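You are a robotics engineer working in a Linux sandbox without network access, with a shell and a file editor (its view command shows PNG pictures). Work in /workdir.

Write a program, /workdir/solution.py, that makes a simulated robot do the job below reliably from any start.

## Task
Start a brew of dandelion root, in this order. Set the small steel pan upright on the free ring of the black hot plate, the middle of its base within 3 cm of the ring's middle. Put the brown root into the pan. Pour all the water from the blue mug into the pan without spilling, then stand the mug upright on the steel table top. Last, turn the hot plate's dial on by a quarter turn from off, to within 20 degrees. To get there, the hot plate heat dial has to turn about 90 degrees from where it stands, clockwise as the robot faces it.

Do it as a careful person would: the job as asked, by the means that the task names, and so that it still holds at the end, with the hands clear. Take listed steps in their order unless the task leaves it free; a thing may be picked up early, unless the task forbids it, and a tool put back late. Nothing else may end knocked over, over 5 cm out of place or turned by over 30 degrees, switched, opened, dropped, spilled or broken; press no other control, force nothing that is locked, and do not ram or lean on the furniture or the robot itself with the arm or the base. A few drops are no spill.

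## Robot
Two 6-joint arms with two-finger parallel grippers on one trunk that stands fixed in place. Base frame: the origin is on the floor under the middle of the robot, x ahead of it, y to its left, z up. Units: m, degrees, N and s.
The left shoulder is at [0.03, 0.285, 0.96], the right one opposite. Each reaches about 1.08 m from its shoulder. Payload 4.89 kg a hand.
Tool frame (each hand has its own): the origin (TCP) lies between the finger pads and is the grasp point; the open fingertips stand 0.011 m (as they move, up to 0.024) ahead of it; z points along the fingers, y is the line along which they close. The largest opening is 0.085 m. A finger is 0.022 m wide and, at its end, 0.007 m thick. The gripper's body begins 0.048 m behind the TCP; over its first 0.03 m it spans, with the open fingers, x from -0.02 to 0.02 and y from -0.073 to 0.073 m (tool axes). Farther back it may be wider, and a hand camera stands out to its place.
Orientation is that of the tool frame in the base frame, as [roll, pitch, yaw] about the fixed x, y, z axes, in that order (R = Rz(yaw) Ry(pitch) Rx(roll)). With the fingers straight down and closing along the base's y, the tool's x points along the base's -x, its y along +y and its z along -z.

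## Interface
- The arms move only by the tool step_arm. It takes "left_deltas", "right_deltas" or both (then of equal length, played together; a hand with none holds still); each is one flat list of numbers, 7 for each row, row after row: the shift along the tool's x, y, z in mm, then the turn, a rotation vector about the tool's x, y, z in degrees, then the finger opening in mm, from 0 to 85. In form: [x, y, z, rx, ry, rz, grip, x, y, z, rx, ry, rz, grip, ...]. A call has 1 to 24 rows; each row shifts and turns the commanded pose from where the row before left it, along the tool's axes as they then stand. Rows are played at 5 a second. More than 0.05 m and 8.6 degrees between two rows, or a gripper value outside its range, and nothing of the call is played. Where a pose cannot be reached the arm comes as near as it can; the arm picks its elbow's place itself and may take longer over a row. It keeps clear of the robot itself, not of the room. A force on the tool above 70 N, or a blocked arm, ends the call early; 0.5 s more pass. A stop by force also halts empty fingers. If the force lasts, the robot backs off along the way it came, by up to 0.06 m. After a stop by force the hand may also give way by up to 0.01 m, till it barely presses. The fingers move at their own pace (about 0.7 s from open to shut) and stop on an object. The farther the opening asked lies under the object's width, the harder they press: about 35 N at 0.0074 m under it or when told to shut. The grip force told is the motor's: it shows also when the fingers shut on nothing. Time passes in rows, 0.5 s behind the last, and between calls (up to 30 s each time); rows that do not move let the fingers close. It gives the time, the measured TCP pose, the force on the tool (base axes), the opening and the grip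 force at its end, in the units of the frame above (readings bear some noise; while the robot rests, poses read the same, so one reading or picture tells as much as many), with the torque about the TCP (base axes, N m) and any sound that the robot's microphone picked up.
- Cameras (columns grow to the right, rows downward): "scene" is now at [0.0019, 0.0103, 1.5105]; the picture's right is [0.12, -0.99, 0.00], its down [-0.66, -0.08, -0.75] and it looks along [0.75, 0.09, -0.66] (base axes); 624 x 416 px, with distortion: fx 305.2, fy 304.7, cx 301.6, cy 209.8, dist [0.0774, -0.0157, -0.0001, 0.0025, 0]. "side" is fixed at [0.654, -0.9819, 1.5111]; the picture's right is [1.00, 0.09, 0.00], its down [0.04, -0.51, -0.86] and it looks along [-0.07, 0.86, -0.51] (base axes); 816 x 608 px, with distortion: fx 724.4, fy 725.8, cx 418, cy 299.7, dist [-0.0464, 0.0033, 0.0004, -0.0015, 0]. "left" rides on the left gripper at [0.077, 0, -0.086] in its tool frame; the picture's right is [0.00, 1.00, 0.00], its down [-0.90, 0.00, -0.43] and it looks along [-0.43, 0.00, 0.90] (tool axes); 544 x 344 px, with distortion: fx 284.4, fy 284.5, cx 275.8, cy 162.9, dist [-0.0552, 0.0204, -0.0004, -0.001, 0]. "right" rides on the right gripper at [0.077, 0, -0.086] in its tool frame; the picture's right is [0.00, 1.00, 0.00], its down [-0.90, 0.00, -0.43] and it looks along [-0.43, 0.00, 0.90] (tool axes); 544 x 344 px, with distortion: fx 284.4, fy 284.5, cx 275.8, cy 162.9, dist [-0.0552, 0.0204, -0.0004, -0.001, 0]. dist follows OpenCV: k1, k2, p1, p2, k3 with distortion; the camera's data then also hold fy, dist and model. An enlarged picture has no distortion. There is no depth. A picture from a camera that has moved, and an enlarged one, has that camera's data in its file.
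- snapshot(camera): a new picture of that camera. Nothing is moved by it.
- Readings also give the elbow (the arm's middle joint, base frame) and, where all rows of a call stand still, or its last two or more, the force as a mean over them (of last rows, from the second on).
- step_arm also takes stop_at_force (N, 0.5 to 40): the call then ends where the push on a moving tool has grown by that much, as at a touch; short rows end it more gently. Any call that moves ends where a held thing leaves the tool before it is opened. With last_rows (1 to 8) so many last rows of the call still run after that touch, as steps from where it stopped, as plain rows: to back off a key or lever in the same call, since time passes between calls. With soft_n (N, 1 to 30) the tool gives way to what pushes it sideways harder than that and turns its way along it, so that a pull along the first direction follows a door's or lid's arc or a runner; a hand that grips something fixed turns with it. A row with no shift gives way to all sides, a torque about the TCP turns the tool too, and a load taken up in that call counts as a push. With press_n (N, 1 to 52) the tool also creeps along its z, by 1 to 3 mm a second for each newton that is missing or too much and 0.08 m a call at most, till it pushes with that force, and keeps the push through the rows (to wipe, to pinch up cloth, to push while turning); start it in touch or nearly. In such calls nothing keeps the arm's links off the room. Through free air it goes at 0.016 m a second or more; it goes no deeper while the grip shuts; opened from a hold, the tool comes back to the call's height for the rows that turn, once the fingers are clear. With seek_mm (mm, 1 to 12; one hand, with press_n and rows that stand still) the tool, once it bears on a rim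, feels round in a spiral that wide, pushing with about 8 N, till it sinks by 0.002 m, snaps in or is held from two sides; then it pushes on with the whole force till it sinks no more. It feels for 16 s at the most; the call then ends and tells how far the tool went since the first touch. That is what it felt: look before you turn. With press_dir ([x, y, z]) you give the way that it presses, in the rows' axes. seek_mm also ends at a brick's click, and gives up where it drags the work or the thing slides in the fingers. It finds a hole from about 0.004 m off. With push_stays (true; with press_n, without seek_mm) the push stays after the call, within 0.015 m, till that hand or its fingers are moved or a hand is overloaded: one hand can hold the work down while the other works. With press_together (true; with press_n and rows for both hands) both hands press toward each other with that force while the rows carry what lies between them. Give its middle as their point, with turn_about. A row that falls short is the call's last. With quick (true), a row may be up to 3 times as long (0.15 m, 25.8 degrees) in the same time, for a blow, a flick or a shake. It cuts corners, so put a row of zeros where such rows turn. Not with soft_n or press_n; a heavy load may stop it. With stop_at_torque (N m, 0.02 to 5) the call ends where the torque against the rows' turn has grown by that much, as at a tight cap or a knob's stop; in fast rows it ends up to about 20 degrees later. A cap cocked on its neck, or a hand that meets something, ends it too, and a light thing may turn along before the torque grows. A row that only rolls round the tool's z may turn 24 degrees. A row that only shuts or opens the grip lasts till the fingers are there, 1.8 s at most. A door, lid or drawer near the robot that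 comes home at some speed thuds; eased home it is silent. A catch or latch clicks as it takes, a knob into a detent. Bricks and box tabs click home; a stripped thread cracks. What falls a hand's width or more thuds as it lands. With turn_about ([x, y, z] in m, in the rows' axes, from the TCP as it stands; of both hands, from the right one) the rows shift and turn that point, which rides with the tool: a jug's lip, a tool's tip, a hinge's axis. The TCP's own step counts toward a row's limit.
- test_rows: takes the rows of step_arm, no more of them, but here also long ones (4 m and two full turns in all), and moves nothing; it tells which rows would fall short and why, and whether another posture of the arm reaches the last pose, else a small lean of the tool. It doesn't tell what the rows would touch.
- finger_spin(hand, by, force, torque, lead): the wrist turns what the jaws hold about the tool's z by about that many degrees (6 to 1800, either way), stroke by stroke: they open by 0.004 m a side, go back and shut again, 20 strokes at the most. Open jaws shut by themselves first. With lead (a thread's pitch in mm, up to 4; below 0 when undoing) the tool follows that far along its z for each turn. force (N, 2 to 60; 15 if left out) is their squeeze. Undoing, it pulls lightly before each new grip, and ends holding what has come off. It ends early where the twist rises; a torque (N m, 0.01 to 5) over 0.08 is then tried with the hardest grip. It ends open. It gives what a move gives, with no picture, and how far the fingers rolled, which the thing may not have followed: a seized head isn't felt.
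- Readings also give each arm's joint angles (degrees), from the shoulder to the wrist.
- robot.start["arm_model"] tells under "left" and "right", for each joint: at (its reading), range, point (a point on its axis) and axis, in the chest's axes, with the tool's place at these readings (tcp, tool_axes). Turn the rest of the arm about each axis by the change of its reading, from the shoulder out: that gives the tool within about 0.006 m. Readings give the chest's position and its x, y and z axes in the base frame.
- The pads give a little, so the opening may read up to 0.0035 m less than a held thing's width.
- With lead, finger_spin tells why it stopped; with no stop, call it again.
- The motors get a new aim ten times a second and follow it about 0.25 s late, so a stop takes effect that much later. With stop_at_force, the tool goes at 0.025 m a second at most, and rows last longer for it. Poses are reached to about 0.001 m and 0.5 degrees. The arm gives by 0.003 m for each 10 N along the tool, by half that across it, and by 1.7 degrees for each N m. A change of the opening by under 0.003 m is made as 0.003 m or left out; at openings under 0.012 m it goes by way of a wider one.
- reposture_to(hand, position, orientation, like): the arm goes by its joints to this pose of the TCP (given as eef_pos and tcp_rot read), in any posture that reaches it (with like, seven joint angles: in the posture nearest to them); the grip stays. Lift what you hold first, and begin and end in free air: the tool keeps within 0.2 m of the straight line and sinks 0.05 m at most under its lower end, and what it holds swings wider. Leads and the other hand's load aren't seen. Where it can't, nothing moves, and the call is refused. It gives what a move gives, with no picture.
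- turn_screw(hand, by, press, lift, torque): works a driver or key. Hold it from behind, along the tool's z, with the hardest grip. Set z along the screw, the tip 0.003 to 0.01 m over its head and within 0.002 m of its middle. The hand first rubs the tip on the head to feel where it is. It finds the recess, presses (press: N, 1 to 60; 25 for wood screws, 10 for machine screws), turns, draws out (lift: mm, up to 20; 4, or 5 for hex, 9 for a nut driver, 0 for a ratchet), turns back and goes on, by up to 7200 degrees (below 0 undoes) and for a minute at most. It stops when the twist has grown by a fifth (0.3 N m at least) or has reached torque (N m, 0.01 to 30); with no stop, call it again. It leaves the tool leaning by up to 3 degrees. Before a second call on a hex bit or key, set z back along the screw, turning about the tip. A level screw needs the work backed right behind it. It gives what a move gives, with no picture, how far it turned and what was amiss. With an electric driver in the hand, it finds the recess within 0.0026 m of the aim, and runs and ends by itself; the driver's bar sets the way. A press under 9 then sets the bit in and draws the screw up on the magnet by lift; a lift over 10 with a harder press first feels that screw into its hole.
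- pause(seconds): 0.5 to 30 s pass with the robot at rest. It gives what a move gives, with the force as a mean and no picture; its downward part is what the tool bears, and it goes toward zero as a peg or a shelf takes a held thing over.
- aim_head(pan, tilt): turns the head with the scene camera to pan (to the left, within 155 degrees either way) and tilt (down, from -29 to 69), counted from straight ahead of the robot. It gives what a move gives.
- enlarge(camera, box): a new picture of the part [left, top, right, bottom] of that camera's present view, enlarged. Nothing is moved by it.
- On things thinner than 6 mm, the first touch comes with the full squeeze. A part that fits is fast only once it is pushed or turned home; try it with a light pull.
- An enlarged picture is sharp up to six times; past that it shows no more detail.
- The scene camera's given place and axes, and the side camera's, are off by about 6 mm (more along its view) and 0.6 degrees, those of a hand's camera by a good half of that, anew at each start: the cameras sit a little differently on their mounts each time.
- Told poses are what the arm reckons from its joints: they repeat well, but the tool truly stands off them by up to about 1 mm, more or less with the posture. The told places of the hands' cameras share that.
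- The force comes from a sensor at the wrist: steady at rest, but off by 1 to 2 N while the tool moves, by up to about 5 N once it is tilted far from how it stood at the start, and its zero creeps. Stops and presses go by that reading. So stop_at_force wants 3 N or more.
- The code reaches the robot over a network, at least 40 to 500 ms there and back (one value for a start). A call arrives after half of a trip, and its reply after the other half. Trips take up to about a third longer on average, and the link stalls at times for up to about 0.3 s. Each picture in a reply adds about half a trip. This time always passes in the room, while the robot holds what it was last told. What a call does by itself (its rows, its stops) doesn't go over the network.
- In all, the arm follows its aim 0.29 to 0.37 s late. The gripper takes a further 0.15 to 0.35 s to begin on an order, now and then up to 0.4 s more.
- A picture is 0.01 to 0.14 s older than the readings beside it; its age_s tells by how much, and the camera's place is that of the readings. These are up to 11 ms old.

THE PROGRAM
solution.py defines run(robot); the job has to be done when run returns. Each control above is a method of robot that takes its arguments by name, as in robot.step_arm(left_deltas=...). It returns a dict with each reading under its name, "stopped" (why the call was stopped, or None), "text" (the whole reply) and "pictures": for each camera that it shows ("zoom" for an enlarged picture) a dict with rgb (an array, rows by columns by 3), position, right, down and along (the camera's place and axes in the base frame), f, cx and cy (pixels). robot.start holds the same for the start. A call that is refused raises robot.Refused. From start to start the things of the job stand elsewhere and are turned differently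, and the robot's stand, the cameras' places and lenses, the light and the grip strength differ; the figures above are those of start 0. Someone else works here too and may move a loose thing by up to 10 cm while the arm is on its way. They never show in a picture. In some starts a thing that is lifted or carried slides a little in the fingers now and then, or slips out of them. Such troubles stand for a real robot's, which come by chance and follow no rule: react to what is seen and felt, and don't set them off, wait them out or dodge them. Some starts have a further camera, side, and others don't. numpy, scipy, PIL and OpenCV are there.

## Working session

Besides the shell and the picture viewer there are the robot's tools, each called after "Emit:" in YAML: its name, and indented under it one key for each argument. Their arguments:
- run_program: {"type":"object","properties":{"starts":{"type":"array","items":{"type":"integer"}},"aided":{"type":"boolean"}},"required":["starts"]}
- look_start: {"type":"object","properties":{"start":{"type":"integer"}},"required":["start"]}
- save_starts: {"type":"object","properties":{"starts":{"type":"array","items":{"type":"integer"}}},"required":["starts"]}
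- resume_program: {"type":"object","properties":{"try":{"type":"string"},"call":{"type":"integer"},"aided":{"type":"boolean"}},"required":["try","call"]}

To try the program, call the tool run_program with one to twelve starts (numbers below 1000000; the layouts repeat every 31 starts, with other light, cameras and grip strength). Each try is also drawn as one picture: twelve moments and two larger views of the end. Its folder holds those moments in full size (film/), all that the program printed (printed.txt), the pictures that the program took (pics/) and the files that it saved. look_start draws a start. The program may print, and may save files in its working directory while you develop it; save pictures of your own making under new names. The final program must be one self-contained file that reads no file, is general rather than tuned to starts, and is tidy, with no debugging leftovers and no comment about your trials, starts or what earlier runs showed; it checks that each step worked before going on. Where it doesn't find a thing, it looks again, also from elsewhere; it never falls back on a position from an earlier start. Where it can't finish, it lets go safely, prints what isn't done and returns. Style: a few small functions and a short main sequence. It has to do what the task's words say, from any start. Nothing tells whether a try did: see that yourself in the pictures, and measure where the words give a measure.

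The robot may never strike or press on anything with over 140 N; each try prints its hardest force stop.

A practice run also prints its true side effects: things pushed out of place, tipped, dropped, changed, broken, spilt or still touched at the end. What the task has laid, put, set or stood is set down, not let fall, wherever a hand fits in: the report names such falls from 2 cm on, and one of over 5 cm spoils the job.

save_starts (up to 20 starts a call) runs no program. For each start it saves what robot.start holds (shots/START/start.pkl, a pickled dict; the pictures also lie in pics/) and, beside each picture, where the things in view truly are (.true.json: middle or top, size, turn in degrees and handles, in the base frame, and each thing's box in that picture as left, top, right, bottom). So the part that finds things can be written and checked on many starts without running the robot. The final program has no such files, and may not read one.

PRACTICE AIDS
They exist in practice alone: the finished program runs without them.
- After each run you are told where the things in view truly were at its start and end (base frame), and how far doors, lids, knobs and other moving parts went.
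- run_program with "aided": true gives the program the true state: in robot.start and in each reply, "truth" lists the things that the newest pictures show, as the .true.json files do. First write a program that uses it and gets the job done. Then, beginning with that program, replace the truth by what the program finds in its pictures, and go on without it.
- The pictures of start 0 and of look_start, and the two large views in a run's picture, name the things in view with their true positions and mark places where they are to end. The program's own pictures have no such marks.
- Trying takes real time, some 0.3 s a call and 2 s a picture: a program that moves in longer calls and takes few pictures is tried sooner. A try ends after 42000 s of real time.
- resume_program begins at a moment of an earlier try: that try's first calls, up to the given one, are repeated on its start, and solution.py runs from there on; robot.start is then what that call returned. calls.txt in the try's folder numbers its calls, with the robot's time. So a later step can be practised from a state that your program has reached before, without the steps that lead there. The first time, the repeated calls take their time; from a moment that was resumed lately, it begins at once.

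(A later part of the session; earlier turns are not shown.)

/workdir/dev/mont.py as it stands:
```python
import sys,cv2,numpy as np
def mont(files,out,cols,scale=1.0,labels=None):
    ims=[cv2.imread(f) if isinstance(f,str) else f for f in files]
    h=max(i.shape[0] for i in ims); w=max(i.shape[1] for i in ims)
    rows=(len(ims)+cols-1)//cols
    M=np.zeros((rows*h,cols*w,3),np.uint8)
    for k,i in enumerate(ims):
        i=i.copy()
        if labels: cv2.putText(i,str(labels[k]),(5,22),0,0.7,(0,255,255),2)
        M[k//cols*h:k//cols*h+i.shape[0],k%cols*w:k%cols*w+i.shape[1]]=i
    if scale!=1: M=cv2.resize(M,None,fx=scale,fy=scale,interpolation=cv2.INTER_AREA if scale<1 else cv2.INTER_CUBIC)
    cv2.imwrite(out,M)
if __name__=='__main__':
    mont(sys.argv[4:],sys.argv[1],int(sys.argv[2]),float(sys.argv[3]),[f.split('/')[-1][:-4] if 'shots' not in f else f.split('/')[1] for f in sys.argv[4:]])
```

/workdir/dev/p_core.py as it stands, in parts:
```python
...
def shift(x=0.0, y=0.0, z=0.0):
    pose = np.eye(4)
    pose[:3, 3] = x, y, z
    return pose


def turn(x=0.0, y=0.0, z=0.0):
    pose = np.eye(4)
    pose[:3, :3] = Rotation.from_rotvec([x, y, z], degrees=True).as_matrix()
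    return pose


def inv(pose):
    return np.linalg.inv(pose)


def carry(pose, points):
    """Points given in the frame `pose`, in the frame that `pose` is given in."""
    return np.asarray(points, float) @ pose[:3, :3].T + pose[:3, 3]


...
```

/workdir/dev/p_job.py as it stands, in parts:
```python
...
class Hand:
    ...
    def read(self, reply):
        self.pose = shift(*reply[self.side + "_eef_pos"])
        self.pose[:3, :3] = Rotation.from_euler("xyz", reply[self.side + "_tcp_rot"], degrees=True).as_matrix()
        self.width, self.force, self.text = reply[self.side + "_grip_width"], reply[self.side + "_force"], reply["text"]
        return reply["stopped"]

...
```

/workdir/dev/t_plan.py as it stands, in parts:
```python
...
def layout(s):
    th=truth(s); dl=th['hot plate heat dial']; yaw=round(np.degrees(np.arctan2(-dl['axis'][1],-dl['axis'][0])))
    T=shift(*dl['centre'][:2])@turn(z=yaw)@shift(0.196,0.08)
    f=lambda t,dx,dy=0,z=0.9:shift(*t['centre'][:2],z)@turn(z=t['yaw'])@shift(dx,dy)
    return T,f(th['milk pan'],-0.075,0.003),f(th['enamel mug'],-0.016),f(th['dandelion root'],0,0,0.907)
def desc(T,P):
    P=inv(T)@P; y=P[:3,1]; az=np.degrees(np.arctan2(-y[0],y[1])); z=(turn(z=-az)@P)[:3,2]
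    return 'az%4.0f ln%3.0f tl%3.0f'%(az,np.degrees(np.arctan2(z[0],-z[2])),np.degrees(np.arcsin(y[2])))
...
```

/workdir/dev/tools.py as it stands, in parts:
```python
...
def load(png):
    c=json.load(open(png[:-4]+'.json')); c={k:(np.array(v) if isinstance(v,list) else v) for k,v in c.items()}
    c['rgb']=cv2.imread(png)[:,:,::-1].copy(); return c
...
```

Emit:
run_program:
  starts: [0,2,3,7,9,14,18,20,25,27,28,29]
  aided: true

```text
start 0: the program ran to its end; ended at 185 s after 93 calls; force stops 0; side effects: none; picture: runs/010_start0/film.png
truly, at the start (base frame, m): milk pan middle [0.78, 0.126, 0.949], turned 180.0 degrees; hot plate top [0.865, -0.2, 0.965], turned -90.0 degrees; dandelion root middle [0.601, -0.114, 0.908], turned -99.0 degrees; enamel mug middle [0.654, 0.342, 0.94], turned 111.0 degrees; hot plate heat dial middle [0.669, -0.28, 0.937], turned to 210.0 degrees (shut 210.0, open 0.0); mini oven temperature dial middle [0.733, 0.268, 1.092], turned to -0.0 degrees (shut 0.0, open 270.0); mini oven timer dial middle [0.733, 0.268, 0.994], turned to -0.0 degrees (shut 0.0, open 270.0)
truly, at the end (base frame, m): milk pan middle [0.859, -0.127, 1.014], turned 95.0 degrees; hot plate top [0.865, -0.2, 0.965], turned -90.0 degrees; dandelion root middle [0.862, -0.2, 1.009], turned -117.0 degrees; pan top [0.862, -0.202, 0.97], turned 95.0 degrees; enamel mug middle [0.684, 0.083, 0.94], turned 160.0 degrees; cooking table top top [0.874, 0.15, 0.9], turned -90.0 degrees; hot plate heat dial middle [0.669, -0.28, 0.937], turned to 120.0 degrees (shut 210.0, open 0.0)
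truly, parts that move: hot plate heat dial turns from 210 (shut) to 0 (open) degrees: 210 at the start, 120 to 210 on the way, 120 at the end; mini oven temperature dial turns from 0 (shut) to 270 (open) degrees: -0 at the start, -0 to -0 on the way, -0 at the end; mini oven timer dial turns from 0 (shut) to 270 (open) degrees: -0 at the start, -0 to -0 on the way, -0 at the end; mini oven door turns from 0 (shut) to 88 (open) degrees: -0 at the start, -0 to -0 on the way, -0 at the end; kettle lid turns from 0 (shut) to 82 (open) degrees: -0 at the start, -0 to -0 on the way, -0 at the end; kettle switch turns from 0 (shut) to 14 (open) degrees: 0 at the start, 0 to 0 on the way, 0 at the end

start 2: the program ran to its end; ended at 158 s after 79 calls; force stops 0; side effects: none; picture: runs/010_start2/film.png
truly, at the start (base frame, m): milk pan middle [0.874, 0.142, 0.949], turned 180.0 degrees; hot plate top [0.815, -0.2, 0.965], turned -90.0 degrees; dandelion root middle [0.584, 0.038, 0.908], turned -106.0 degrees; enamel mug middle [0.623, 0.361, 0.94], turned -74.0 degrees; cooking table top top [0.824, 0.15, 0.9], turned -90.0 degrees; hot plate heat dial middle [0.619, -0.28, 0.937], turned to 210.0 degrees (shut 210.0, open 0.0); mini oven temperature dial middle [0.683, 0.268, 1.092], turned to -0.0 degrees (shut 0.0, open 270.0); mini oven timer dial middle [0.683, 0.268, 0.994], turned to -0.0 degrees (shut 0.0, open 270.0)
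truly, at the end (base frame, m): milk pan middle [0.808, -0.127, 1.014], turned 95.0 degrees; hot plate top [0.815, -0.2, 0.965], turned -90.0 degrees; dandelion root middle [0.811, -0.199, 1.01], turned -119.0 degrees; pan top [0.811, -0.202, 0.97], turned 95.0 degrees; enamel mug middle [0.623, 0.361, 0.94], turned -74.0 degrees; cooking table top top [0.824, 0.15, 0.9], turned -90.0 degrees; hot plate heat dial middle [0.619, -0.28, 0.937], turned to 210.0 degrees (shut 210.0, open 0.0); mini oven door middle [0.697, 0.489, 1.043], turned to -0.0 degrees (shut 0.0, open 88.0); mini oven timer dial middle [0.683, 0.268, 0.994], turned to -0.0 degrees (shut 0.0, open 270.0); mini oven temperature dial middle [0.683, 0.268, 1.092], turned to -0.0 degrees (shut 0.0, open 270.0)
truly, parts that move: hot plate heat dial turns from 210 (shut) to 0 (open) degrees: 210 at the start, 210 to 210 on the way, 210 at the end; mini oven temperature dial turns from 0 (shut) to 270 (open) degrees: -0 at the start, -0 to -0 on the way, -0 at the end; mini oven timer dial turns from 0 (shut) to 270 (open) degrees: -0 at the start, -0 to -0 on the way, -0 at the end; mini oven door turns from 0 (shut) to 88 (open) degrees: -0 at the start, -0 to -0 on the way, -0 at the end
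the hand met something on its way down to the mug. I'll try again.
the hand met something on its way down to the mug. I'll try again.
the hand met something on its way down to the mug. I'll try again.
Stopping, as that went wrong too often.
Not done: pour the water and stand the mug on the table; turn the dial.

start 3: the program ran to its end; ended at 162 s after 82 calls; force stops 0; side effects: none; picture: runs/010_start3/film.png
truly, at the start (base frame, m): milk pan middle [0.844, 0.097, 0.949], turned 180.0 degrees; hot plate top [0.815, -0.15, 0.965], turned -90.0 degrees; dandelion root middle [0.569, 0.071, 0.908], turned -122.0 degrees; enamel mug middle [0.598, 0.336, 0.94], turned 87.0 degrees; cooking table top top [0.824, 0.2, 0.9], turned -90.0 degrees; hot plate heat dial middle [0.619, -0.23, 0.937], turned to 210.0 degrees (shut 210.0, open 0.0); mini oven temperature dial middle [0.683, 0.318, 1.092], turned to -0.0 degrees (shut 0.0, open 270.0)
truly, at the end (base frame, m): milk pan middle [0.772, -0.215, 1.014], turned -121.0 degrees; hot plate top [0.815, -0.15, 0.965], turned -90.0 degrees; dandelion root middle [0.814, -0.15, 1.009], turned -124.0 degrees; pan top [0.814, -0.153, 0.97], turned -121.0 degrees; enamel mug middle [0.598, 0.336, 0.94], turned 87.0 degrees; cooking table top top [0.824, 0.2, 0.9], turned -90.0 degrees; hot plate heat dial middle [0.619, -0.23, 0.937], turned to 210.0 degrees (shut 210.0, open 0.0); mini oven timer dial middle [0.683, 0.318, 0.994], turned to -0.0 degrees (shut 0.0, open 270.0); mini oven temperature dial middle [0.683, 0.318, 1.092], turned to -0.0 degrees (shut 0.0, open 270.0); mini oven door middle [0.697, 0.539, 1.043], turned to -0.0 degrees (shut 0.0, open 88.0)
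truly, parts that move: hot plate heat dial turns from 210 (shut) to 0 (open) degrees: 210 at the start, 210 to 210 on the way, 210 at the end; mini oven temperature dial turns from 0 (shut) to 270 (open) degrees: -0 at the start, -0 to -0 on the way, -0 at the end; mini oven timer dial turns from 0 (shut) to 270 (open) degrees: -0 at the start, -0 to -0 on the way, -0 at the end; mini oven door turns from 0 (shut) to 88 (open) degrees: -0 at the start, -0 to -0 on the way, -0 at the end; kettle lid turns from 0 (shut) to 82 (open) degrees: -0 at the start, -0 to -0 on the way, -0 at the end
the hand met something on its way down to the mug. I'll try again.
the hand met something on its way down to the mug. I'll try again.
the hand met something on its way down to the mug. I'll try again.
Stopping, as that went wrong too often.
Not done: pour the water and stand the mug on the table; turn the dial.

start 7: the program ran to its end; ended at 137 s after 79 calls; force stops 0; side effects: none; picture: runs/010_start7/film.png
truly, at the start (base frame, m): milk pan middle [0.834, -0.02, 0.949], turned 180.0 degrees; hot plate top [0.815, -0.25, 0.965], turned -90.0 degrees; dandelion root middle [0.609, -0.027, 0.908], turned -162.0 degrees; enamel mug middle [0.619, 0.261, 0.94], turned 65.0 degrees; cooking table top top [0.824, 0.1, 0.9], turned -90.0 degrees; hot plate heat dial middle [0.619, -0.33, 0.937], turned to 210.0 degrees (shut 210.0, open 0.0); mini oven temperature dial middle [0.683, 0.219, 1.092], turned to -0.0 degrees (shut 0.0, open 270.0); mini oven timer dial middle [0.683, 0.219, 0.994], turned to -0.0 degrees (shut 0.0, open 270.0); hot plate middle [0.795, -0.25, 0.932], turned -90.0 degrees; mini oven door middle [0.697, 0.439, 1.043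], turned to -0.0 degrees (shut 0.0, open 88.0)
truly, at the end (base frame, m): milk pan middle [0.768, -0.306, 1.014], turned -125.0 degrees; hot plate top [0.815, -0.25, 0.965], turned -90.0 degrees; dandelion root middle [0.817, -0.245, 1.004], turned -157.0 degrees; pan top [0.813, -0.247, 0.97], turned -125.0 degrees; enamel mug middle [0.619, 0.261, 0.94], turned 65.0 degrees; cooking table top top [0.824, 0.1, 0.9], turned -90.0 degrees; hot plate heat dial middle [0.619, -0.33, 0.937], turned to 210.0 degrees (shut 210.0, open 0.0); mini oven timer dial middle [0.683, 0.219, 0.994], turned to -0.0 degrees (shut 0.0, open 270.0); mini oven temperature dial middle [0.683, 0.219, 1.092], turned to -0.0 degrees (shut 0.0, open 270.0); mini oven door middle [0.697, 0.439, 1.043], turned to -0.0 degrees (shut 0.0, open 88.0)
truly, parts that move: hot plate heat dial turns from 210 (shut) to 0 (open) degrees: 210 at the start, 210 to 210 on the way, 210 at the end; mini oven temperature dial turns from 0 (shut) to 270 (open) degrees: -0 at the start, -0 to -0 on the way, -0 at the end; mini oven timer dial turns from 0 (shut) to 270 (open) degrees: -0 at the start, -0 to -0 on the way, -0 at the end; mini oven door turns from 0 (shut) to 88 (open) degrees: -0 at the start, -0 to -0 on the way, -0 at the end
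   STOP 43 play<feel<add_root stopped in row 10 (right hand): the held thing left the tool; the commanded pose is now the measured one
the hand met something on its way down to the mug. I'll try again.
the hand met something on its way down to the mug. I'll try again.
the hand met something on its way down to the mug. I'll try again.
Stopping, as that went wrong too often.
Not done: pour the water and stand the mug on the table; turn the dial.

start 9: the program ran to its end; ended at 199 s after 92 calls; force stops 0; side effects: spilled 10 ml or g; something was spilt; picture: runs/010_start9/film.png
truly, at the start (base frame, m): milk pan middle [0.9, 0.061, 0.949], turned 180.0 degrees; hot plate top [0.865, -0.2, 0.965], turned -90.0 degrees; dandelion root middle [0.594, -0.137, 0.908], turned -90.0 degrees; enamel mug middle [0.65, 0.165, 0.94], turned 90.0 degrees; cooking table top top [0.874, 0.15, 0.9], turned -90.0 degrees; hot plate heat dial middle [0.669, -0.28, 0.937], turned to 210.0 degrees (shut 210.0, open 0.0); mini oven temperature dial middle [0.733, 0.268, 1.092], turned to -0.0 degrees (shut 0.0, open 270.0)
truly, at the end (base frame, m): milk pan middle [0.828, -0.266, 1.014], turned -118.0 degrees; hot plate top [0.865, -0.2, 0.965], turned -90.0 degrees; dandelion root middle [0.865, -0.199, 1.01], turned -91.0 degrees; pan top [0.866, -0.202, 0.97], turned -118.0 degrees; enamel mug middle [0.711, 0.084, 0.94], turned 20.0 degrees; cooking table top top [0.874, 0.15, 0.9], turned -90.0 degrees; hot plate heat dial middle [0.669, -0.28, 0.937], turned to 119.4 degrees (shut 210.0, open 0.0)
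truly, parts that move: hot plate heat dial turns from 210 (shut) to 0 (open) degrees: 210 at the start, 119.4 to 210 on the way, 119.4 at the end; mini oven temperature dial turns from 0 (shut) to 270 (open) degrees: -0 at the start, -0 to -0 on the way, -0 at the end; mini oven timer dial turns from 0 (shut) to 270 (open) degrees: -0 at the start, -0 to -0 on the way, -0 at the end; kettle lid turns from 0 (shut) to 82 (open) degrees: -0 at the start, -0 to -0 on the way, -0 at the end; mini oven door turns from 0 (shut) to 88 (open) degrees: -0 at the start, -0 to -0 on the way, -0 at the end; kettle switch turns from 0 (shut) to 14 (open) degrees: 0 at the start, 0 to 0 on the way, 0 at the end

start 14: the program ran to its end; ended at 180 s after 91 calls; force stops 0; side effects: spilled 29 ml or g; something was spilt; picture: runs/010_start14/film.png
truly, at the start (base frame, m): milk pan middle [0.716, -0.569, 0.949], turned 135.0 degrees; hot plate top [0.471, -0.753, 0.965], turned -135.0 degrees; dandelion root middle [0.439, -0.434, 0.908], turned 10.0 degrees; pan top [0.766, -0.624, 0.905], turned 135.0 degrees; enamel mug middle [0.679, -0.197, 0.94], turned -124.0 degrees; cooking table top top [0.724, -0.512, 0.9], turned -135.0 degrees; hot plate heat dial middle [0.275, -0.67, 0.937], turned to 210.0 degrees (shut 210.0, open 0.0); hot plate middle [0.456, -0.739, 0.932], turned -135.0 degrees; mini oven temperature dial middle [0.708, -0.328, 1.092], turned to -0.0 degrees (shut 0.0, open 270.0); mini oven timer dial middle [0.708, -0.328, 0.994], turned to -0.0 degrees (shut 0.0, open 270.0); hot plate plug middle [0.756, -0.925, 1.12], turned -135.0 degrees
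truly, at the end (base frame, m): milk pan middle [0.397, -0.77, 1.014], turned -164.0 degrees; hot plate top [0.471, -0.753, 0.965], turned -135.0 degrees; dandelion root middle [0.466, -0.751, 1.003], turned 12.0 degrees; pan top [0.47, -0.753, 0.97], turned -164.0 degrees; enamel mug middle [0.548, -0.45, 0.94], turned -84.0 degrees; cooking table top top [0.724, -0.512, 0.9], turned -135.0 degrees; hot plate heat dial middle [0.276, -0.671, 0.937], turned to 120.1 degrees (shut 210.0, open 0.0); hot plate middle [0.457, -0.739, 0.932], turned -135.0 degrees
truly, parts that move: hot plate heat dial turns from 210 (shut) to 0 (open) degrees: 210 at the start, 120.1 to 210 on the way, 120.1 at the end; mini oven temperature dial turns from 0 (shut) to 270 (open) degrees: -0 at the start, -0 to -0 on the way, -0 at the end; mini oven timer dial turns from 0 (shut) to 270 (open) degrees: -0 at the start, -0 to -0 on the way, -0 at the end; mini oven door turns from 0 (shut) to 88 (open) degrees: -0 at the start, -0 to -0 on the way, -0 at the end; kettle lid turns from 0 (shut) to 82 (open) degrees: -0 at the start, -0 to -0 on the way, -0 at the end; kettle switch turns from 0 (shut) to 14 (open) degrees: 0 at the start, 0 to 0 on the way, 0 at the end

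start 18: the program ran to its end; ended at 182 s after 92 calls; force stops 0; side effects: root broken; picture: runs/010_start18/film.png
truly, at the start (base frame, m): milk pan middle [0.765, 0.19, 0.949], turned 180.0 degrees; hot plate top [0.815, -0.15, 0.965], turned -90.0 degrees; dandelion root middle [0.564, -0.027, 0.908], turned -95.0 degrees; enamel mug middle [0.589, 0.38, 0.94], turned -127.0 degrees; hot plate heat dial middle [0.619, -0.23, 0.937], turned to 210.0 degrees (shut 210.0, open 0.0); mini oven temperature dial middle [0.683, 0.318, 1.092], turned to -0.0 degrees (shut 0.0, open 270.0); mini oven timer dial middle [0.683, 0.318, 0.994], turned to -0.0 degrees (shut 0.0, open 270.0)
truly, at the end (base frame, m): milk pan middle [0.774, -0.215, 1.014], turned -121.0 degrees; hot plate top [0.815, -0.15, 0.965], turned -90.0 degrees; dandelion root middle [0.813, -0.148, 1.01], turned -95.0 degrees; pan top [0.815, -0.153, 0.97], turned -121.0 degrees; enamel mug middle [0.589, 0.38, 0.94], turned -127.0 degrees; cooking table top top [0.824, 0.2, 0.9], turned -90.0 degrees; hot plate heat dial middle [0.619, -0.23, 0.937], turned to 210.0 degrees (shut 210.0, open 0.0); mini oven temperature dial middle [0.683, 0.318, 1.092], turned to -0.0 degrees (shut 0.0, open 270.0); mini oven timer dial middle [0.683, 0.318, 0.994], turned to -0.0 degrees (shut 0.0, open 270.0)
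truly, parts that move: hot plate heat dial turns from 210 (shut) to 0 (open) degrees: 210 at the start, 210 to 210 on the way, 210 at the end; mini oven temperature dial turns from 0 (shut) to 270 (open) degrees: -0 at the start, -0 to -0 on the way, -0 at the end; mini oven timer dial turns from 0 (shut) to 270 (open) degrees: -0 at the start, -0 to -0 on the way, -0 at the end; mini oven door turns from 0 (shut) to 88 (open) degrees: -0 at the start, -0 to -0 on the way, -0 at the end; kettle lid turns from 0 (shut) to 82 (open) degrees: -0 at the start, -0 to -0 on the way, -0 at the end
the pan stands off the ring. I'll try again.
the fingers missed the root. I'll try again.
row 1 steps farther than a row can; nothing moved. I'll try again.
the arm fell short. I'll try again.
the arm fell short. I'll try again.
Stopping, as that went wrong too often.
Not done: pour the water and stand the mug on the table; turn the dial.

start 20: the program ran to its end; ended at 219 s after 95 calls; force stops 0; side effects: none; picture: runs/010_start20/film.png
truly, at the start (base frame, m): milk pan middle [0.844, 0.06, 0.949], turned 180.0 degrees; hot plate top [0.815, -0.2, 0.965], turned -90.0 degrees; dandelion root middle [0.564, 0.161, 0.908], turned -57.0 degrees; enamel mug middle [0.61, 0.341, 0.94], turned -173.0 degrees; cooking table top top [0.824, 0.15, 0.9], turned -90.0 degrees; hot plate heat dial middle [0.619, -0.28, 0.937], turned to 210.0 degrees (shut 210.0, open 0.0); mini oven temperature dial middle [0.683, 0.268, 1.092], turned to -0.0 degrees (shut 0.0, open 270.0); mini oven timer dial middle [0.683, 0.268, 0.994], turned to -0.0 degrees (shut 0.0, open 270.0); mini oven door middle [0.697, 0.489, 1.043], turned to -0.0 degrees (shut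 0.0, open 88.0)
truly, at the end (base frame, m): milk pan middle [0.807, -0.124, 1.014], turned 97.0 degrees; hot plate top [0.815, -0.2, 0.965], turned -90.0 degrees; dandelion root middle [0.811, -0.197, 1.009], turned -85.0 degrees; pan top [0.812, -0.199, 0.97], turned 97.0 degrees; enamel mug middle [0.637, 0.094, 0.94], turned 121.0 degrees; cooking table top top [0.824, 0.15, 0.9], turned -90.0 degrees; hot plate heat dial middle [0.619, -0.28, 0.937], turned to 119.4 degrees (shut 210.0, open 0.0)
truly, parts that move: hot plate heat dial turns from 210 (shut) to 0 (open) degrees: 210 at the start, 119.4 to 210 on the way, 119.4 at the end; mini oven temperature dial turns from 0 (shut) to 270 (open) degrees: -0 at the start, -0 to -0 on the way, -0 at the end; mini oven timer dial turns from 0 (shut) to 270 (open) degrees: -0 at the start, -0 to -0 on the way, -0 at the end; mini oven door turns from 0 (shut) to 88 (open) degrees: -0 at the start, -0 to -0 on the way, -0 at the end; kettle switch turns from 0 (shut) to 14 (open) degrees: 0 at the start, 0 to 0 on the way, 0 at the end

start 25: the program ran to its end; ended at 208 s after 102 calls; force stops 0; side effects: none; picture: runs/010_start25/film.png
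truly, at the start (base frame, m): milk pan middle [0.651, 0.136, 0.949], turned 180.0 degrees; hot plate top [0.815, -0.15, 0.965], turned -90.0 degrees; dandelion root middle [0.564, -0.183, 0.908], turned -60.0 degrees; pan top [0.726, 0.133, 0.905], turned 180.0 degrees; enamel mug middle [0.607, 0.309, 0.94], turned -45.0 degrees; cooking table top top [0.824, 0.2, 0.9], turned -90.0 degrees; hot plate heat dial middle [0.619, -0.23, 0.937], turned to 210.0 degrees (shut 210.0, open 0.0); mini oven temperature dial middle [0.683, 0.318, 1.092], turned to -0.0 degrees (shut 0.0, open 270.0); mini oven timer dial middle [0.683, 0.318, 0.994], turned to -0.0 degrees (shut 0.0, open 270.0); mini oven door middle [0.697, 0.539, 1.043], turned to -0.0 degrees (shut 0.0, open 88.0)
truly, at the end (base frame, m): milk pan middle [0.771, -0.205, 1.014], turned -124.0 degrees; hot plate top [0.815, -0.15, 0.965], turned -90.0 degrees; dandelion root middle [0.815, -0.143, 1.009], turned -99.0 degrees; pan top [0.816, -0.145, 0.97], turned -124.0 degrees; enamel mug middle [0.676, 0.134, 0.94], turned -3.0 degrees; cooking table top top [0.824, 0.2, 0.9], turned -90.0 degrees; hot plate heat dial middle [0.619, -0.23, 0.937], turned to 119.7 degrees (shut 210.0, open 0.0)
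truly, parts that move: hot plate heat dial turns from 210 (shut) to 0 (open) degrees: 210 at the start, 119.7 to 210 on the way, 119.7 at the end; mini oven temperature dial turns from 0 (shut) to 270 (open) degrees: -0 at the start, -0 to -0 on the way, -0 at the end; mini oven timer dial turns from 0 (shut) to 270 (open) degrees: -0 at the start, -0 to -0 on the way, -0 at the end; mini oven door turns from 0 (shut) to 88 (open) degrees: -0 at the start, -0 to -0 on the way, -0 at the end; kettle lid turns from 0 (shut) to 82 (open) degrees: -0 at the start, -0 to -0 on the way, -0 at the end; kettle switch turns from 0 (shut) to 14 (open) degrees: 0 at the start, 0 to 0 on the way, 0 at the end
the pan has been moved. I'll try again.

start 27: the program ran to its end; ended at 227 s after 96 calls; force stops 0; side effects: none; picture: runs/010_start27/film.png
truly, at the start (base frame, m): milk pan middle [0.534, 0.678, 0.949], turned -135.0 degrees; hot plate top [0.718, 0.435, 0.965], turned -45.0 degrees; dandelion root middle [0.458, 0.303, 0.908], turned 137.0 degrees; enamel mug middle [0.308, 0.541, 0.94], turned 135.0 degrees; cooking table top top [0.477, 0.689, 0.9], turned -45.0 degrees; hot plate heat dial middle [0.635, 0.239, 0.937], turned to 210.0 degrees (shut 210.0, open 0.0); mini oven temperature dial middle [0.293, 0.672, 1.092], turned to -0.0 degrees (shut 0.0, open 270.0)
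truly, at the end (base frame, m): milk pan middle [0.731, 0.362, 1.014], turned -79.0 degrees; hot plate top [0.717, 0.435, 0.965], turned -45.0 degrees; dandelion root middle [0.721, 0.431, 1.004], turned 128.0 degrees; pan top [0.721, 0.436, 0.97], turned -79.0 degrees; enamel mug middle [0.412, 0.532, 0.94], turned 59.0 degrees; cooking table top top [0.477, 0.689, 0.9], turned -45.0 degrees; hot plate heat dial middle [0.634, 0.24, 0.937], turned to 120.1 degrees (shut 210.0, open 0.0); mini oven temperature dial middle [0.293, 0.672, 1.092], turned to -0.0 degrees (shut 0.0, open 270.0); mini oven timer dial middle [0.293, 0.672, 0.994], turned to -0.0 degrees (shut 0.0, open 270.0); mini oven door middle [0.147, 0.838, 1.043], turned to -0.0 degrees (shut 0.0, open 88.0)
truly, parts that move: hot plate heat dial turns from 210 (shut) to 0 (open) degrees: 210 at the start, 119.9 to 210 on the way, 120.1 at the end; mini oven temperature dial turns from 0 (shut) to 270 (open) degrees: -0 at the start, -0 to -0 on the way, -0 at the end; mini oven timer dial turns from 0 (shut) to 270 (open) degrees: -0 at the start, -0 to -0 on the way, -0 at the end; mini oven door turns from 0 (shut) to 88 (open) degrees: -0 at the start, -0 to -0 on the way, -0 at the end; kettle lid turns from 0 (shut) to 82 (open) degrees: -0 at the start, -0 to -0 on the way, -0 at the end; kettle switch turns from 0 (shut) to 14 (open) degrees: 0 at the start, 0 to 0 on the way, 0 at the end

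start 28: the program ran to its end; ended at 149 s after 79 calls; force stops 0; side effects: none; picture: runs/010_start28/film.png
truly, at the start (base frame, m): milk pan middle [0.922, -0.019, 0.949], turned 180.0 degrees; hot plate top [0.865, -0.25, 0.965], turned -90.0 degrees; dandelion root middle [0.731, -0.01, 0.908], turned -90.0 degrees; enamel mug middle [0.63, 0.23, 0.94], turned -101.0 degrees; cooking table top top [0.874, 0.1, 0.9], turned -90.0 degrees; hot plate heat dial middle [0.669, -0.33, 0.937], turned to 210.0 degrees (shut 210.0, open 0.0); mini oven temperature dial middle [0.733, 0.219, 1.092], turned to -0.0 degrees (shut 0.0, open 270.0)
truly, at the end (base frame, m): milk pan middle [0.82, -0.31, 1.014], turned -122.0 degrees; hot plate top [0.865, -0.25, 0.965], turned -90.0 degrees; dandelion root middle [0.86, -0.246, 1.009], turned -96.0 degrees; pan top [0.863, -0.248, 0.97], turned -122.0 degrees; enamel mug middle [0.63, 0.23, 0.94], turned -101.0 degrees; cooking table top top [0.874, 0.1, 0.9], turned -90.0 degrees; hot plate heat dial middle [0.669, -0.33, 0.937], turned to 210.0 degrees (shut 210.0, open 0.0); mini oven timer dial middle [0.733, 0.219, 0.994], turned to -0.0 degrees (shut 0.0, open 270.0); mini oven temperature dial middle [0.733, 0.219, 1.092], turned to -0.0 degrees (shut 0.0, open 270.0); mini oven door middle [0.747, 0.439, 1.043], turned to -0.0 degrees (shut 0.0, open 88.0)
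truly, parts that move: hot plate heat dial turns from 210 (shut) to 0 (open) degrees: 210 at the start, 210 to 210 on the way, 210 at the end; mini oven temperature dial turns from 0 (shut) to 270 (open) degrees: -0 at the start, -0 to -0 on the way, -0 at the end; mini oven timer dial turns from 0 (shut) to 270 (open) degrees: -0 at the start, -0 to -0 on the way, -0 at the end; kettle lid turns from 0 (shut) to 82 (open) degrees: -0 at the start, -0 to -0 on the way, -0 at the end; mini oven door turns from 0 (shut) to 88 (open) degrees: -0 at the start, -0 to -0 on the way, -0 at the end
the hand met something on its way down to the mug. I'll try again.
the hand met something on its way down to the mug. I'll try again.
the hand met something on its way down to the mug. I'll try again.
Stopping, as that went wrong too often.
Not done: pour the water and stand the mug on the table; turn the dial.

start 29: the program ran to its end; ended at 193 s after 97 calls; force stops 0; side effects: none; picture: runs/010_start29/film.png
truly, at the start (base frame, m): milk pan middle [0.701, -0.582, 0.949], turned 135.0 degrees; hot plate top [0.471, -0.753, 0.965], turned -135.0 degrees; dandelion root middle [0.474, -0.512, 0.908], turned 136.0 degrees; enamel mug middle [0.723, -0.232, 0.94], turned 94.0 degrees; cooking table top top [0.724, -0.512, 0.9], turned -135.0 degrees; hot plate heat dial middle [0.275, -0.67, 0.937], turned to 210.0 degrees (shut 210.0, open 0.0); mini oven temperature dial middle [0.708, -0.328, 1.092], turned to -0.0 degrees (shut 0.0, open 270.0); mini oven timer dial middle [0.708, -0.328, 0.994], turned to -0.0 degrees (shut 0.0, open 270.0)
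truly, at the end (base frame, m): milk pan middle [0.399, -0.764, 1.014], turned -167.0 degrees; hot plate top [0.471, -0.753, 0.965], turned -135.0 degrees; dandelion root middle [0.473, -0.752, 1.004], turned 136.0 degrees; pan top [0.473, -0.751, 0.97], turned -167.0 degrees; enamel mug middle [0.554, -0.432, 0.94], turned 62.0 degrees; cooking table top top [0.724, -0.512, 0.9], turned -135.0 degrees; hot plate heat dial middle [0.275, -0.67, 0.937], turned to 120.2 degrees (shut 210.0, open 0.0); hot plate middle [0.456, -0.738, 0.932], turned -135.0 degrees
truly, parts that move: hot plate heat dial turns from 210 (shut) to 0 (open) degrees: 210 at the start, 120.2 to 210 on the way, 120.2 at the end; mini oven temperature dial turns from 0 (shut) to 270 (open) degrees: -0 at the start, -0 to -0 on the way, -0 at the end; mini oven timer dial turns from 0 (shut) to 270 (open) degrees: -0 at the start, -0 to -0 on the way, -0 at the end; mini oven door turns from 0 (shut) to 88 (open) degrees: -0 at the start, -0 to -0 on the way, -0 at the end; kettle lid turns from 0 (shut) to 82 (open) degrees: -0 at the start, -0 to -0 on the way, -0 at the end; kettle switch turns from 0 (shut) to 14 (open) degrees: 0 at the start, 0 to 0 on the way, 0 at the end
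the pan has been moved. I'll try again.
```

```bash
cd /workdir; cat runs/010_start18/debug.txt | cut -c1-150; echo; grep -v 'go<carry' runs/010_start7/debug.txt | cut -c1-150 | head -24; head -8 runs/010_start25/debug.txt; head -4 runs/010_start29/debug.txt; grep -h -E "^(weight|poured|tilted)" runs/010_start{0,9,14,20,25,27,29}/debug.txt | tr '\n' ';'; tail -22 runs/010_start2/calls.txt | cut -c1-260 | head -8
```

```text
      truth milk pan (0.774, 0.195, 0.951, 175, 13) at play<move<pinch<move_vessel<set_pan
      truth milk pan (0.772, 0.192, 0.95, 177, 15) at weight<pinch<move_vessel<set_pan
weight 4.0 0.0059
      truth milk pan (0.774, -0.204, 1.019, -124, 15) at play<move<go<carry<move_vessel<set_pan
      truth milk pan (0.775, -0.204, 1.009, -124, 15) at play<feel<stand<move_vessel<set_pan
stood at [-0.0003  0.0004  0.0197] 0.0059
      truth milk pan (0.781, -0.191, 1.014, -124, 0) at play<squeeze<stand<move_vessel<set_pan
the pan stands off the ring. I'll try again.
      truth milk pan (0.777, -0.191, 1.015, -127, 1) at play<squeeze<pinch<move_vessel<set_pan
      truth milk pan (0.776, -0.192, 1.041, -126, 1) at play<move<pinch<move_vessel<set_pan
weight 4.3 0.0063
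      truth milk pan (0.771, -0.214, 1.044, -122, 2) at play<move<go<carry<move_vessel<set_pan
      truth milk pan (0.772, -0.214, 1.014, -122, 2) at play<feel<stand<move_vessel<set_pan
stood at [0.0006 0.0001 0.0001] 0.0063
      truth milk pan (0.774, -0.214, 1.014, -121, 0) at play<squeeze<stand<move_vessel<set_pan
touch [ 0.0005  0.0001 -0.0018]
the fingers missed the root. I'll try again.
touch [-0.0001 -0.0004 -0.0016]
      truth dandelion root (0.563, -0.026, 0.936, -99, 1) at play<move<add_root
      truth dandelion root (0.813, -0.152, 1.098, -95, 35) at play<move<go<add_root
      truth dandelion root (0.814, -0.15, 1.042, -96, 35) at play<move<add_root
      truth dandelion root (0.814, -0.151, 1.014, -95, 29) at play<feel<add_root
laid True [ 0.0003 -0.      0.0022] 0.007
      truth dandelion root (0.813, -0.148, 1.01, -95, 30) at play<squeeze<add_root
row 1 steps farther than a row can; nothing moved. I'll try again.
the arm fell short. I'll try again.
the arm fell short. I'll try again.
the arm fell short.
Stopping, as that went wrong too often.
Not done: pour the water and stand the mug on the table; turn the dial.
calls 91 clock 182.0

      truth milk pan (0.836, -0.025, 0.949, -179, 0) at play<squeeze<pinch<move_vessel<set_pan
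      truth milk pan (0.833, -0.014, 0.964, 177, 9) at play<move<pinch<move_vessel<set_pan
      truth milk pan (0.833, -0.014, 0.966, 177, 9) at weight<pinch<move_vessel<set_pan
weight 3.8 0.012
      truth milk pan (0.771, -0.312, 1.017, -123, 8) at play<feel<stand<move_vessel<set_pan
stood at [0.0008 0.0001 0.0153] 0.012
      truth milk pan (0.768, -0.306, 1.014, -125, 0) at play<squeeze<stand<move_vessel<set_pan
touch [-0.      0.0005 -0.0013]
      truth dandelion root (0.608, -0.027, 0.935, -163, 1) at play<move<add_root
      truth dandelion root (0.814, -0.244, 1.098, -156, 33) at play<move<go<add_root
      truth dandelion root (0.814, -0.245, 1.042, -157, 34) at play<move<add_root
      truth dandelion root (0.817, -0.245, 1.004, -158, 89) at play<feel<add_root
   STOP 43 play<feel<add_root stopped in row 10 (right hand): the held thing left the tool; the commanded pose is now the measured one
laid True [ 0.0001  0.0002 -0.0042] 0.0041
the hand met something on its way down to the mug. I'll try again.
the hand met something on its way down to the mug. I'll try again.
the hand met something on its way down to the mug. I'll try again.
the hand met something on its way down to the mug.
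Stopping, as that went wrong too often.
Not done: pour the water and stand the mug on the table; turn the dial.
calls 79 clock 136.7
      truth milk pan (0.738, 0.099, 0.949, -179, 0) at play<move<go<hover<pinch<move_vessel<set_pan
the pan has been moved. I'll try again.
      truth milk pan (0.739, 0.096, 0.949, -178, 0) at play<squeeze<pinch<move_vessel<set_pan
      truth milk pan (0.737, 0.103, 0.964, 178, 9) at play<move<pinch<move_vessel<set_pan
weight 4.9 0.012
      truth milk pan (0.77, -0.211, 1.119, -123, 9) at play<move<go<carry<move_vessel<set_pan
      truth milk pan (0.772, -0.211, 1.027, -122, 10) at play<move<go<carry<move_vessel<set_pan
      truth milk pan (0.772, -0.211, 1.015, -122, 9) at play<feel<stand<move_vessel<set_pan
      truth milk pan (0.68, -0.507, 0.949, 135, 0) at play<move<go<hover<pinch<move_vessel<set_pan
the pan has been moved. I'll try again.
      truth milk pan (0.683, -0.507, 0.984, 133, 2) at play<move<pinch<move_vessel<set_pan
weight 4.1 0.0063
weight 4.9 0.0072;weight 3.5 0.0112;tilted -1.7 -1.4 -1.5;poured 1.0999999999999999;weight 4.2 0.0089;weight 3.4000000000000004 0.0112;tilted 2.0 2.0 2.1;poured 0.10000000000000009;weight 3.8999999999999995 0.0068;weight 2.5 0.0104;tilted 1.1 1.3 1.2;poured 0.7000000000000002;weight 4.2 0.008;weight 3.6 0.0103;tilted 0.8 0.9 0.7;poured 0.6000000000000001;weight 4.9 0.012;weight 3.5 0.0104;tilted 0.1 -0.0 0.3;poured 0.7000000000000002;weight 3.8 0.008;weight 3.8 0.0099;tilted 0.8 0.9 0.7;poured 1.1;weight 4.1 0.0063;weight 3.0 0.0106;tilted 1.7 1.5 1.6;poured 0.0;58 117.1 s step_arm
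59 117.4 s snapshot
60 119.3 s pause
61 123.1 s step_arm
62 124.2 s step_arm
63 126.2 s step_arm
64 128.6 s step_arm
65 128.9 s snapshot
```

View /workdir/runs/010_start2/film.png

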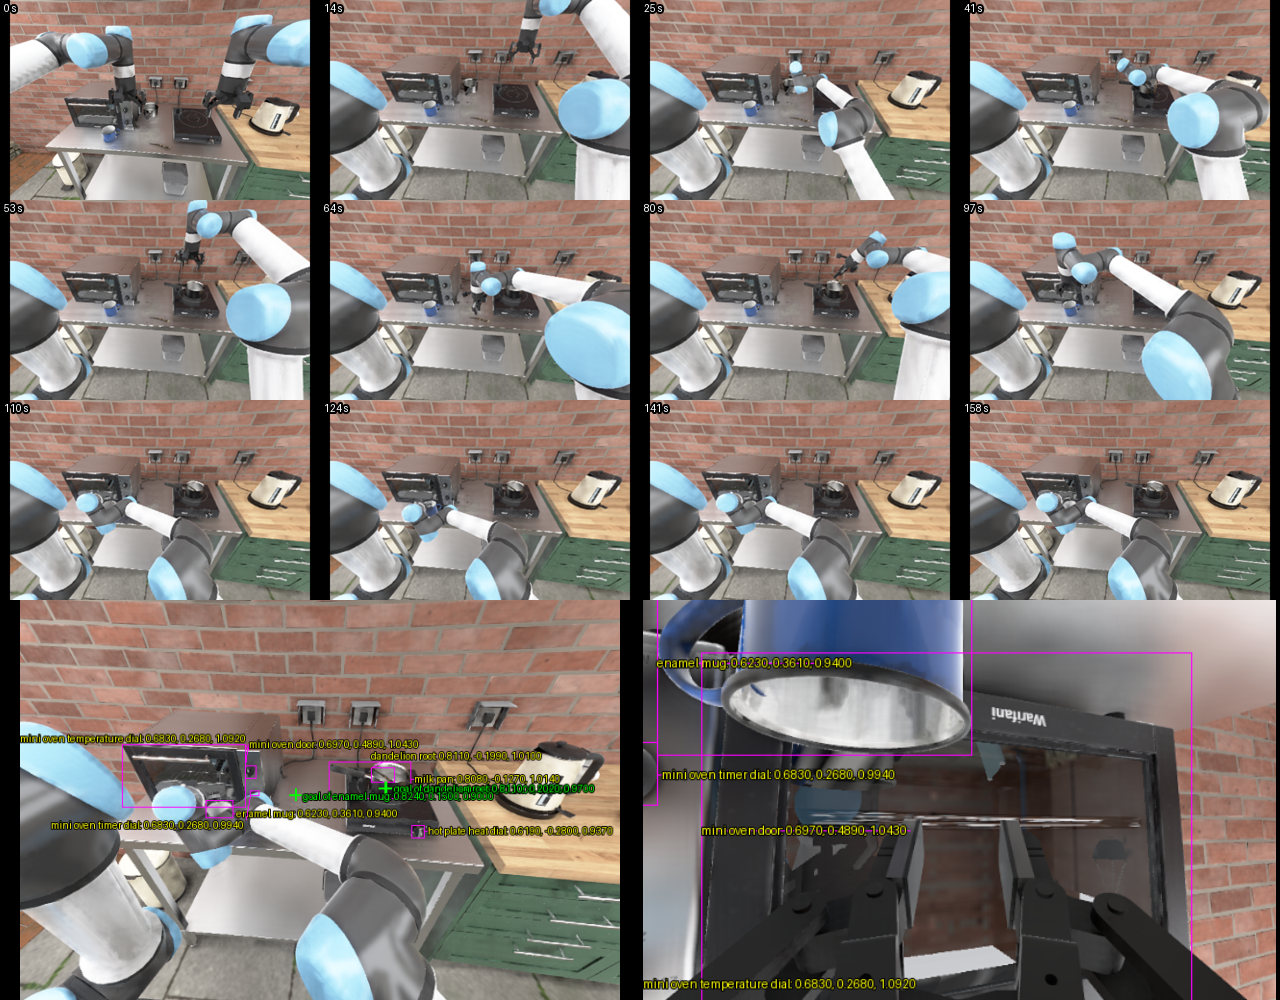

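```bash
cd /workdir; cat > dev/logs.py <<'EOF'
import sys,pickle,glob; sys.path.insert(0,'/workdir/dev')
import numpy as np,cv2
from scipy.spatial.transform import Rotation
from mont import mont
def log(run):
    L=pickle.load(open(glob.glob(f'/workdir/runs/{run}/log.pkl')[0],'rb'))
    for p in L:
        p['rgb']=cv2.imdecode(np.frombuffer(p['rgb'],'u1'),1); p['run']=run
        if p.get('tcp') is not None:
            T=np.eye(4); T[:3,3]=p['tcp']; T[:3,:3]=Rotation.from_euler('xyz',p['rot'],degrees=True).as_matrix(); p['T']=T
    return L
def bgr(p): return np.ascontiguousarray(p['rgb'][:,:,::-1])
EOF
cat > /tmp/t.py <<'EOF'
import sys; sys.path.insert(0,'/workdir/dev')
from logs import *
from t_why import *
for s in (0,2,3,7,9,14,18,20,25,27,28,29):
    L=log(f'010_start{s}'); T=layout(s)[0]
    hp=[p for p in L if p['where'].startswith('picture<hover<pinch<move_vessel')][0]; hm=[p for p in L if p['where'].startswith('picture<hover<pinch<pour')]
    pan=[t for t in hp['truth'] if t['name']=='milk pan'][0]; d=inv(T)[:3,:3]@(hp['T'][:3,3]-carry(shift(*pan['centre'])@turn(z=pan['yaw']),(-0.075,0.003,0)))
    print(s,'pan',desc(T,hp['T']),'pinch dir %.0f'%np.degrees(np.arctan2(d[1],d[0])),'| mug',desc(T,hm[0]['T']) if hm else '')
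print([ (p['call'],p['where']) for p in log('010_start9')])
EOF
python3 /tmp/t.py; tail -14 runs/010_start18/calls.txt; cat runs/010_start9/debug.txt | grep -A14 "weight 3.4" | cut -c1-110;  cat runs/010_start14/debug.txt | grep -A14 "weight 2.5" | cut -c1-110
```

```text
78 152.2 s snapshot
79 158.3 s step_arm
80 164.1 s step_arm
81 165.7 s step_arm
82 167.8 s step_arm
83 169.4 s step_arm
84 170.7 s step_arm
85 172.7 s step_arm
86 174.1 s step_arm
87 175.4 s step_arm
88 177.4 s step_arm
89 178.9 s step_arm
90 180.1 s step_arm
91 182.0 s step_arm
weight 3.4000000000000004 0.0112
      truth enamel mug (0.817, -0.097, 1.112, 68, 2) at play<move<go<carry<pour_water
      truth enamel mug (0.913, -0.247, 1.116, 54, 2) at play<move<go<carry<pour_water
      truth enamel mug (0.921, -0.261, 1.104, 52, 32) at play<move<pour_water
      truth enamel mug (0.919, -0.257, 1.09, 40, 72) at play<move<pour_water
      truth enamel mug (0.904, -0.233, 1.103, 25, 112) at play<move<pour_water
      truth enamel mug (0.903, -0.231, 1.104, 24, 114) at play<move<pour_water
tilted 2.0 2.0 2.1
      truth enamel mug (0.913, -0.247, 1.103, 54, 2) at play<move<pour_water
      truth enamel mug (0.912, -0.247, 1.115, 54, 2) at play<move<pour_water
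poured 0.10000000000000009
      truth enamel mug (0.709, 0.085, 1.062, 23, 2) at play<move<go<carry<pour_water
      truth enamel mug (0.71, 0.085, 0.969, 23, 2) at play<move<go<carry<pour_water
      truth enamel mug (0.71, 0.085, 0.942, 23, 2) at play<feel<stand<pour_water
stood at [-0.0002 -0.0007  0.0027] 0.0112
weight 2.5 0.0104
      truth enamel mug (0.472, -0.496, 1.12, -103, 3) at play<move<go<carry<pour_water
      truth enamel mug (0.406, -0.751, 1.118, -84, 3) at play<move<go<carry<pour_water
      truth enamel mug (0.391, -0.746, 1.107, -86, 32) at play<move<pour_water
      truth enamel mug (0.399, -0.749, 1.091, -97, 72) at play<move<pour_water
      truth enamel mug (0.424, -0.755, 1.1, -111, 108) at play<move<pour_water
tilted 1.1 1.3 1.2
      truth enamel mug (0.405, -0.751, 1.107, -84, 4) at play<move<pour_water
      truth enamel mug (0.405, -0.751, 1.119, -84, 4) at play<move<pour_water
poured 0.7000000000000002
      truth enamel mug (0.535, -0.448, 1.006, -82, 4) at play<move<go<carry<pour_water
      truth enamel mug (0.55, -0.449, 0.974, -81, 4) at play<move<go<carry<pour_water
      truth enamel mug (0.549, -0.449, 0.943, -81, 4) at play<feel<stand<pour_water
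stood at [-0.0003 -0.0006 -0.0005] 0.0101
      truth enamel mug (0.548, -0.45, 0.94, -84, 0) at play<squeeze<stand<pour_waterTraceback (most recent call last):
  File "/tmp/t.py", line 7, in <module>
    pan=[t for t in hp['truth'] if t['name']=='milk pan'][0]; d=inv(T)[:3,:3]@(hp['T'][:3,3]-carry(shift(*pan['centre'])@turn(z=pan['yaw']),(-0.075,0.003,0)))
                                                                               ~~^^^^^
KeyError: 'T'
```

```bash
cd /workdir; python3 - <<'EOF'
s=open('dev/logs.py').read()
a=s.index("        if p.get('tcp')"); b=s.index("    return L")
s=s[:a]+'''        C=np.eye(4); C[:3]=np.c_[-np.array(p['down']),p['right'],p['along'],p['position']]
        K=np.eye(4); K[:3,3]=0.077,0,-0.086; K[:3,:3]=Rotation.from_euler('y',-25.4,degrees=True).as_matrix(); p['T']=C@np.linalg.inv(K)
'''+s[b:]
open('dev/logs.py','w').write(s)
EOF
python3 /tmp/t.py | cut -c1-1500; ls runs/010_start9/film; head -3 runs/010_start18/calls.txt
```

```text
0 pan az  12 ln 33 tl  0 pinch dir -81 | mug az  -9 ln 50 tl  0
2 pan az  -0 ln 50 tl  0 pinch dir -94 | mug az  22 ln 57 tl  0
3 pan az  48 ln 33 tl -0 pinch dir 140 | mug az  75 ln 57 tl -0
7 pan az   0 ln 33 tl  0 pinch dir 93 | mug az  53 ln 57 tl -0
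9 pan az   0 ln 43 tl  0 pinch dir -91 | mug az 102 ln 51 tl  0
14 pan az -24 ln 10 tl  0 pinch dir -114 | mug az -67 ln 38 tl -0
18 pan az  12 ln 33 tl  0 pinch dir -81 | mug 
20 pan az 168 ln-33 tl  0 pinch dir -104 | mug az  19 ln 38 tl  0
25 pan az -24 ln 10 tl -0 pinch dir -169 | mug az -21 ln 50 tl -0
27 pan az 132 ln 22 tl -0 pinch dir -136 | mug az 102 ln 38 tl  0
28 pan az  48 ln 33 tl -0 pinch dir 140 | mug az  19 ln 57 tl  0
29 pan az -24 ln 10 tl -0 pinch dir -67 | mug az  -5 ln 38 tl  0
[(4, 'sweep<find_plate'), (6, 'picture<views<find_plate'), (8, 'picture<views<spot<locate<set_pan'), (10, 'picture<views<locate<set_pan'), (12, 'picture<hover<pinch<move_vessel<set_pan'), (16, 'picture<pinch<move_vessel<set_pan'), (19, 'picture<pinch<move_vessel<set_pan'), (21, 'picture<stand<move_vessel<set_pan'), (26, 'picture<views<locate<move_vessel<set_pan'), (28, 'picture<views<spot<locate<add_root'), (30, 'picture<views<locate<add_root'), (32, 'picture<hover<add_root'), (38, 'picture<add_root'), (40, 'picture<add_root'), (46, 'picture<views<locate<add_root'), (48, 'picture<views<locate<pour_water'), (50, 'picture<hover<pinch<pour_water'), (54, 'picture<pinch<pour_water'), (57, 'picture<pinch<pour_water'), (68, 'picture<pour_water'), (74, 'picture<stand<pour_water'), (79, 'picture<views<locate<pour_water'), (81, 'picture<views<turn_dial'), (91, 'picture<views<turn_dial')]
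00_0s.png
01_14s.png
02_34s.png
03_46s.png
04_59s.png
05_80s.png
06_97s.png
07_114s.png
08_136s.png
09_158s.png
10_188s.png
11_199s.png
1 3.5 s step_arm
2 7.5 s step_arm
3 8.8 s aim_head
```

```bash
cd /workdir; cat > /tmp/t.py <<'EOF'
import sys; sys.path.insert(0,'/workdir/dev')
from logs import *
ims=[]
for s in (9,14):
    L=log(f'010_start{s}')
    ims+=[bgr(p) for p in L if p['where'] in('picture<views<locate<add_root',)][-1:]+[bgr(p) for p in L if p['where'] in('picture<pour_water','picture<views<locate<pour_water')][1:3]
L=log('010_start18'); ims+=[bgr(p) for p in L if 'pinch<move_vessel' in p['where']][:3]
mont(ims,'dev/m1.jpg',3,1)
EOF
python3 /tmp/t.py
```

```text
(no output)
```

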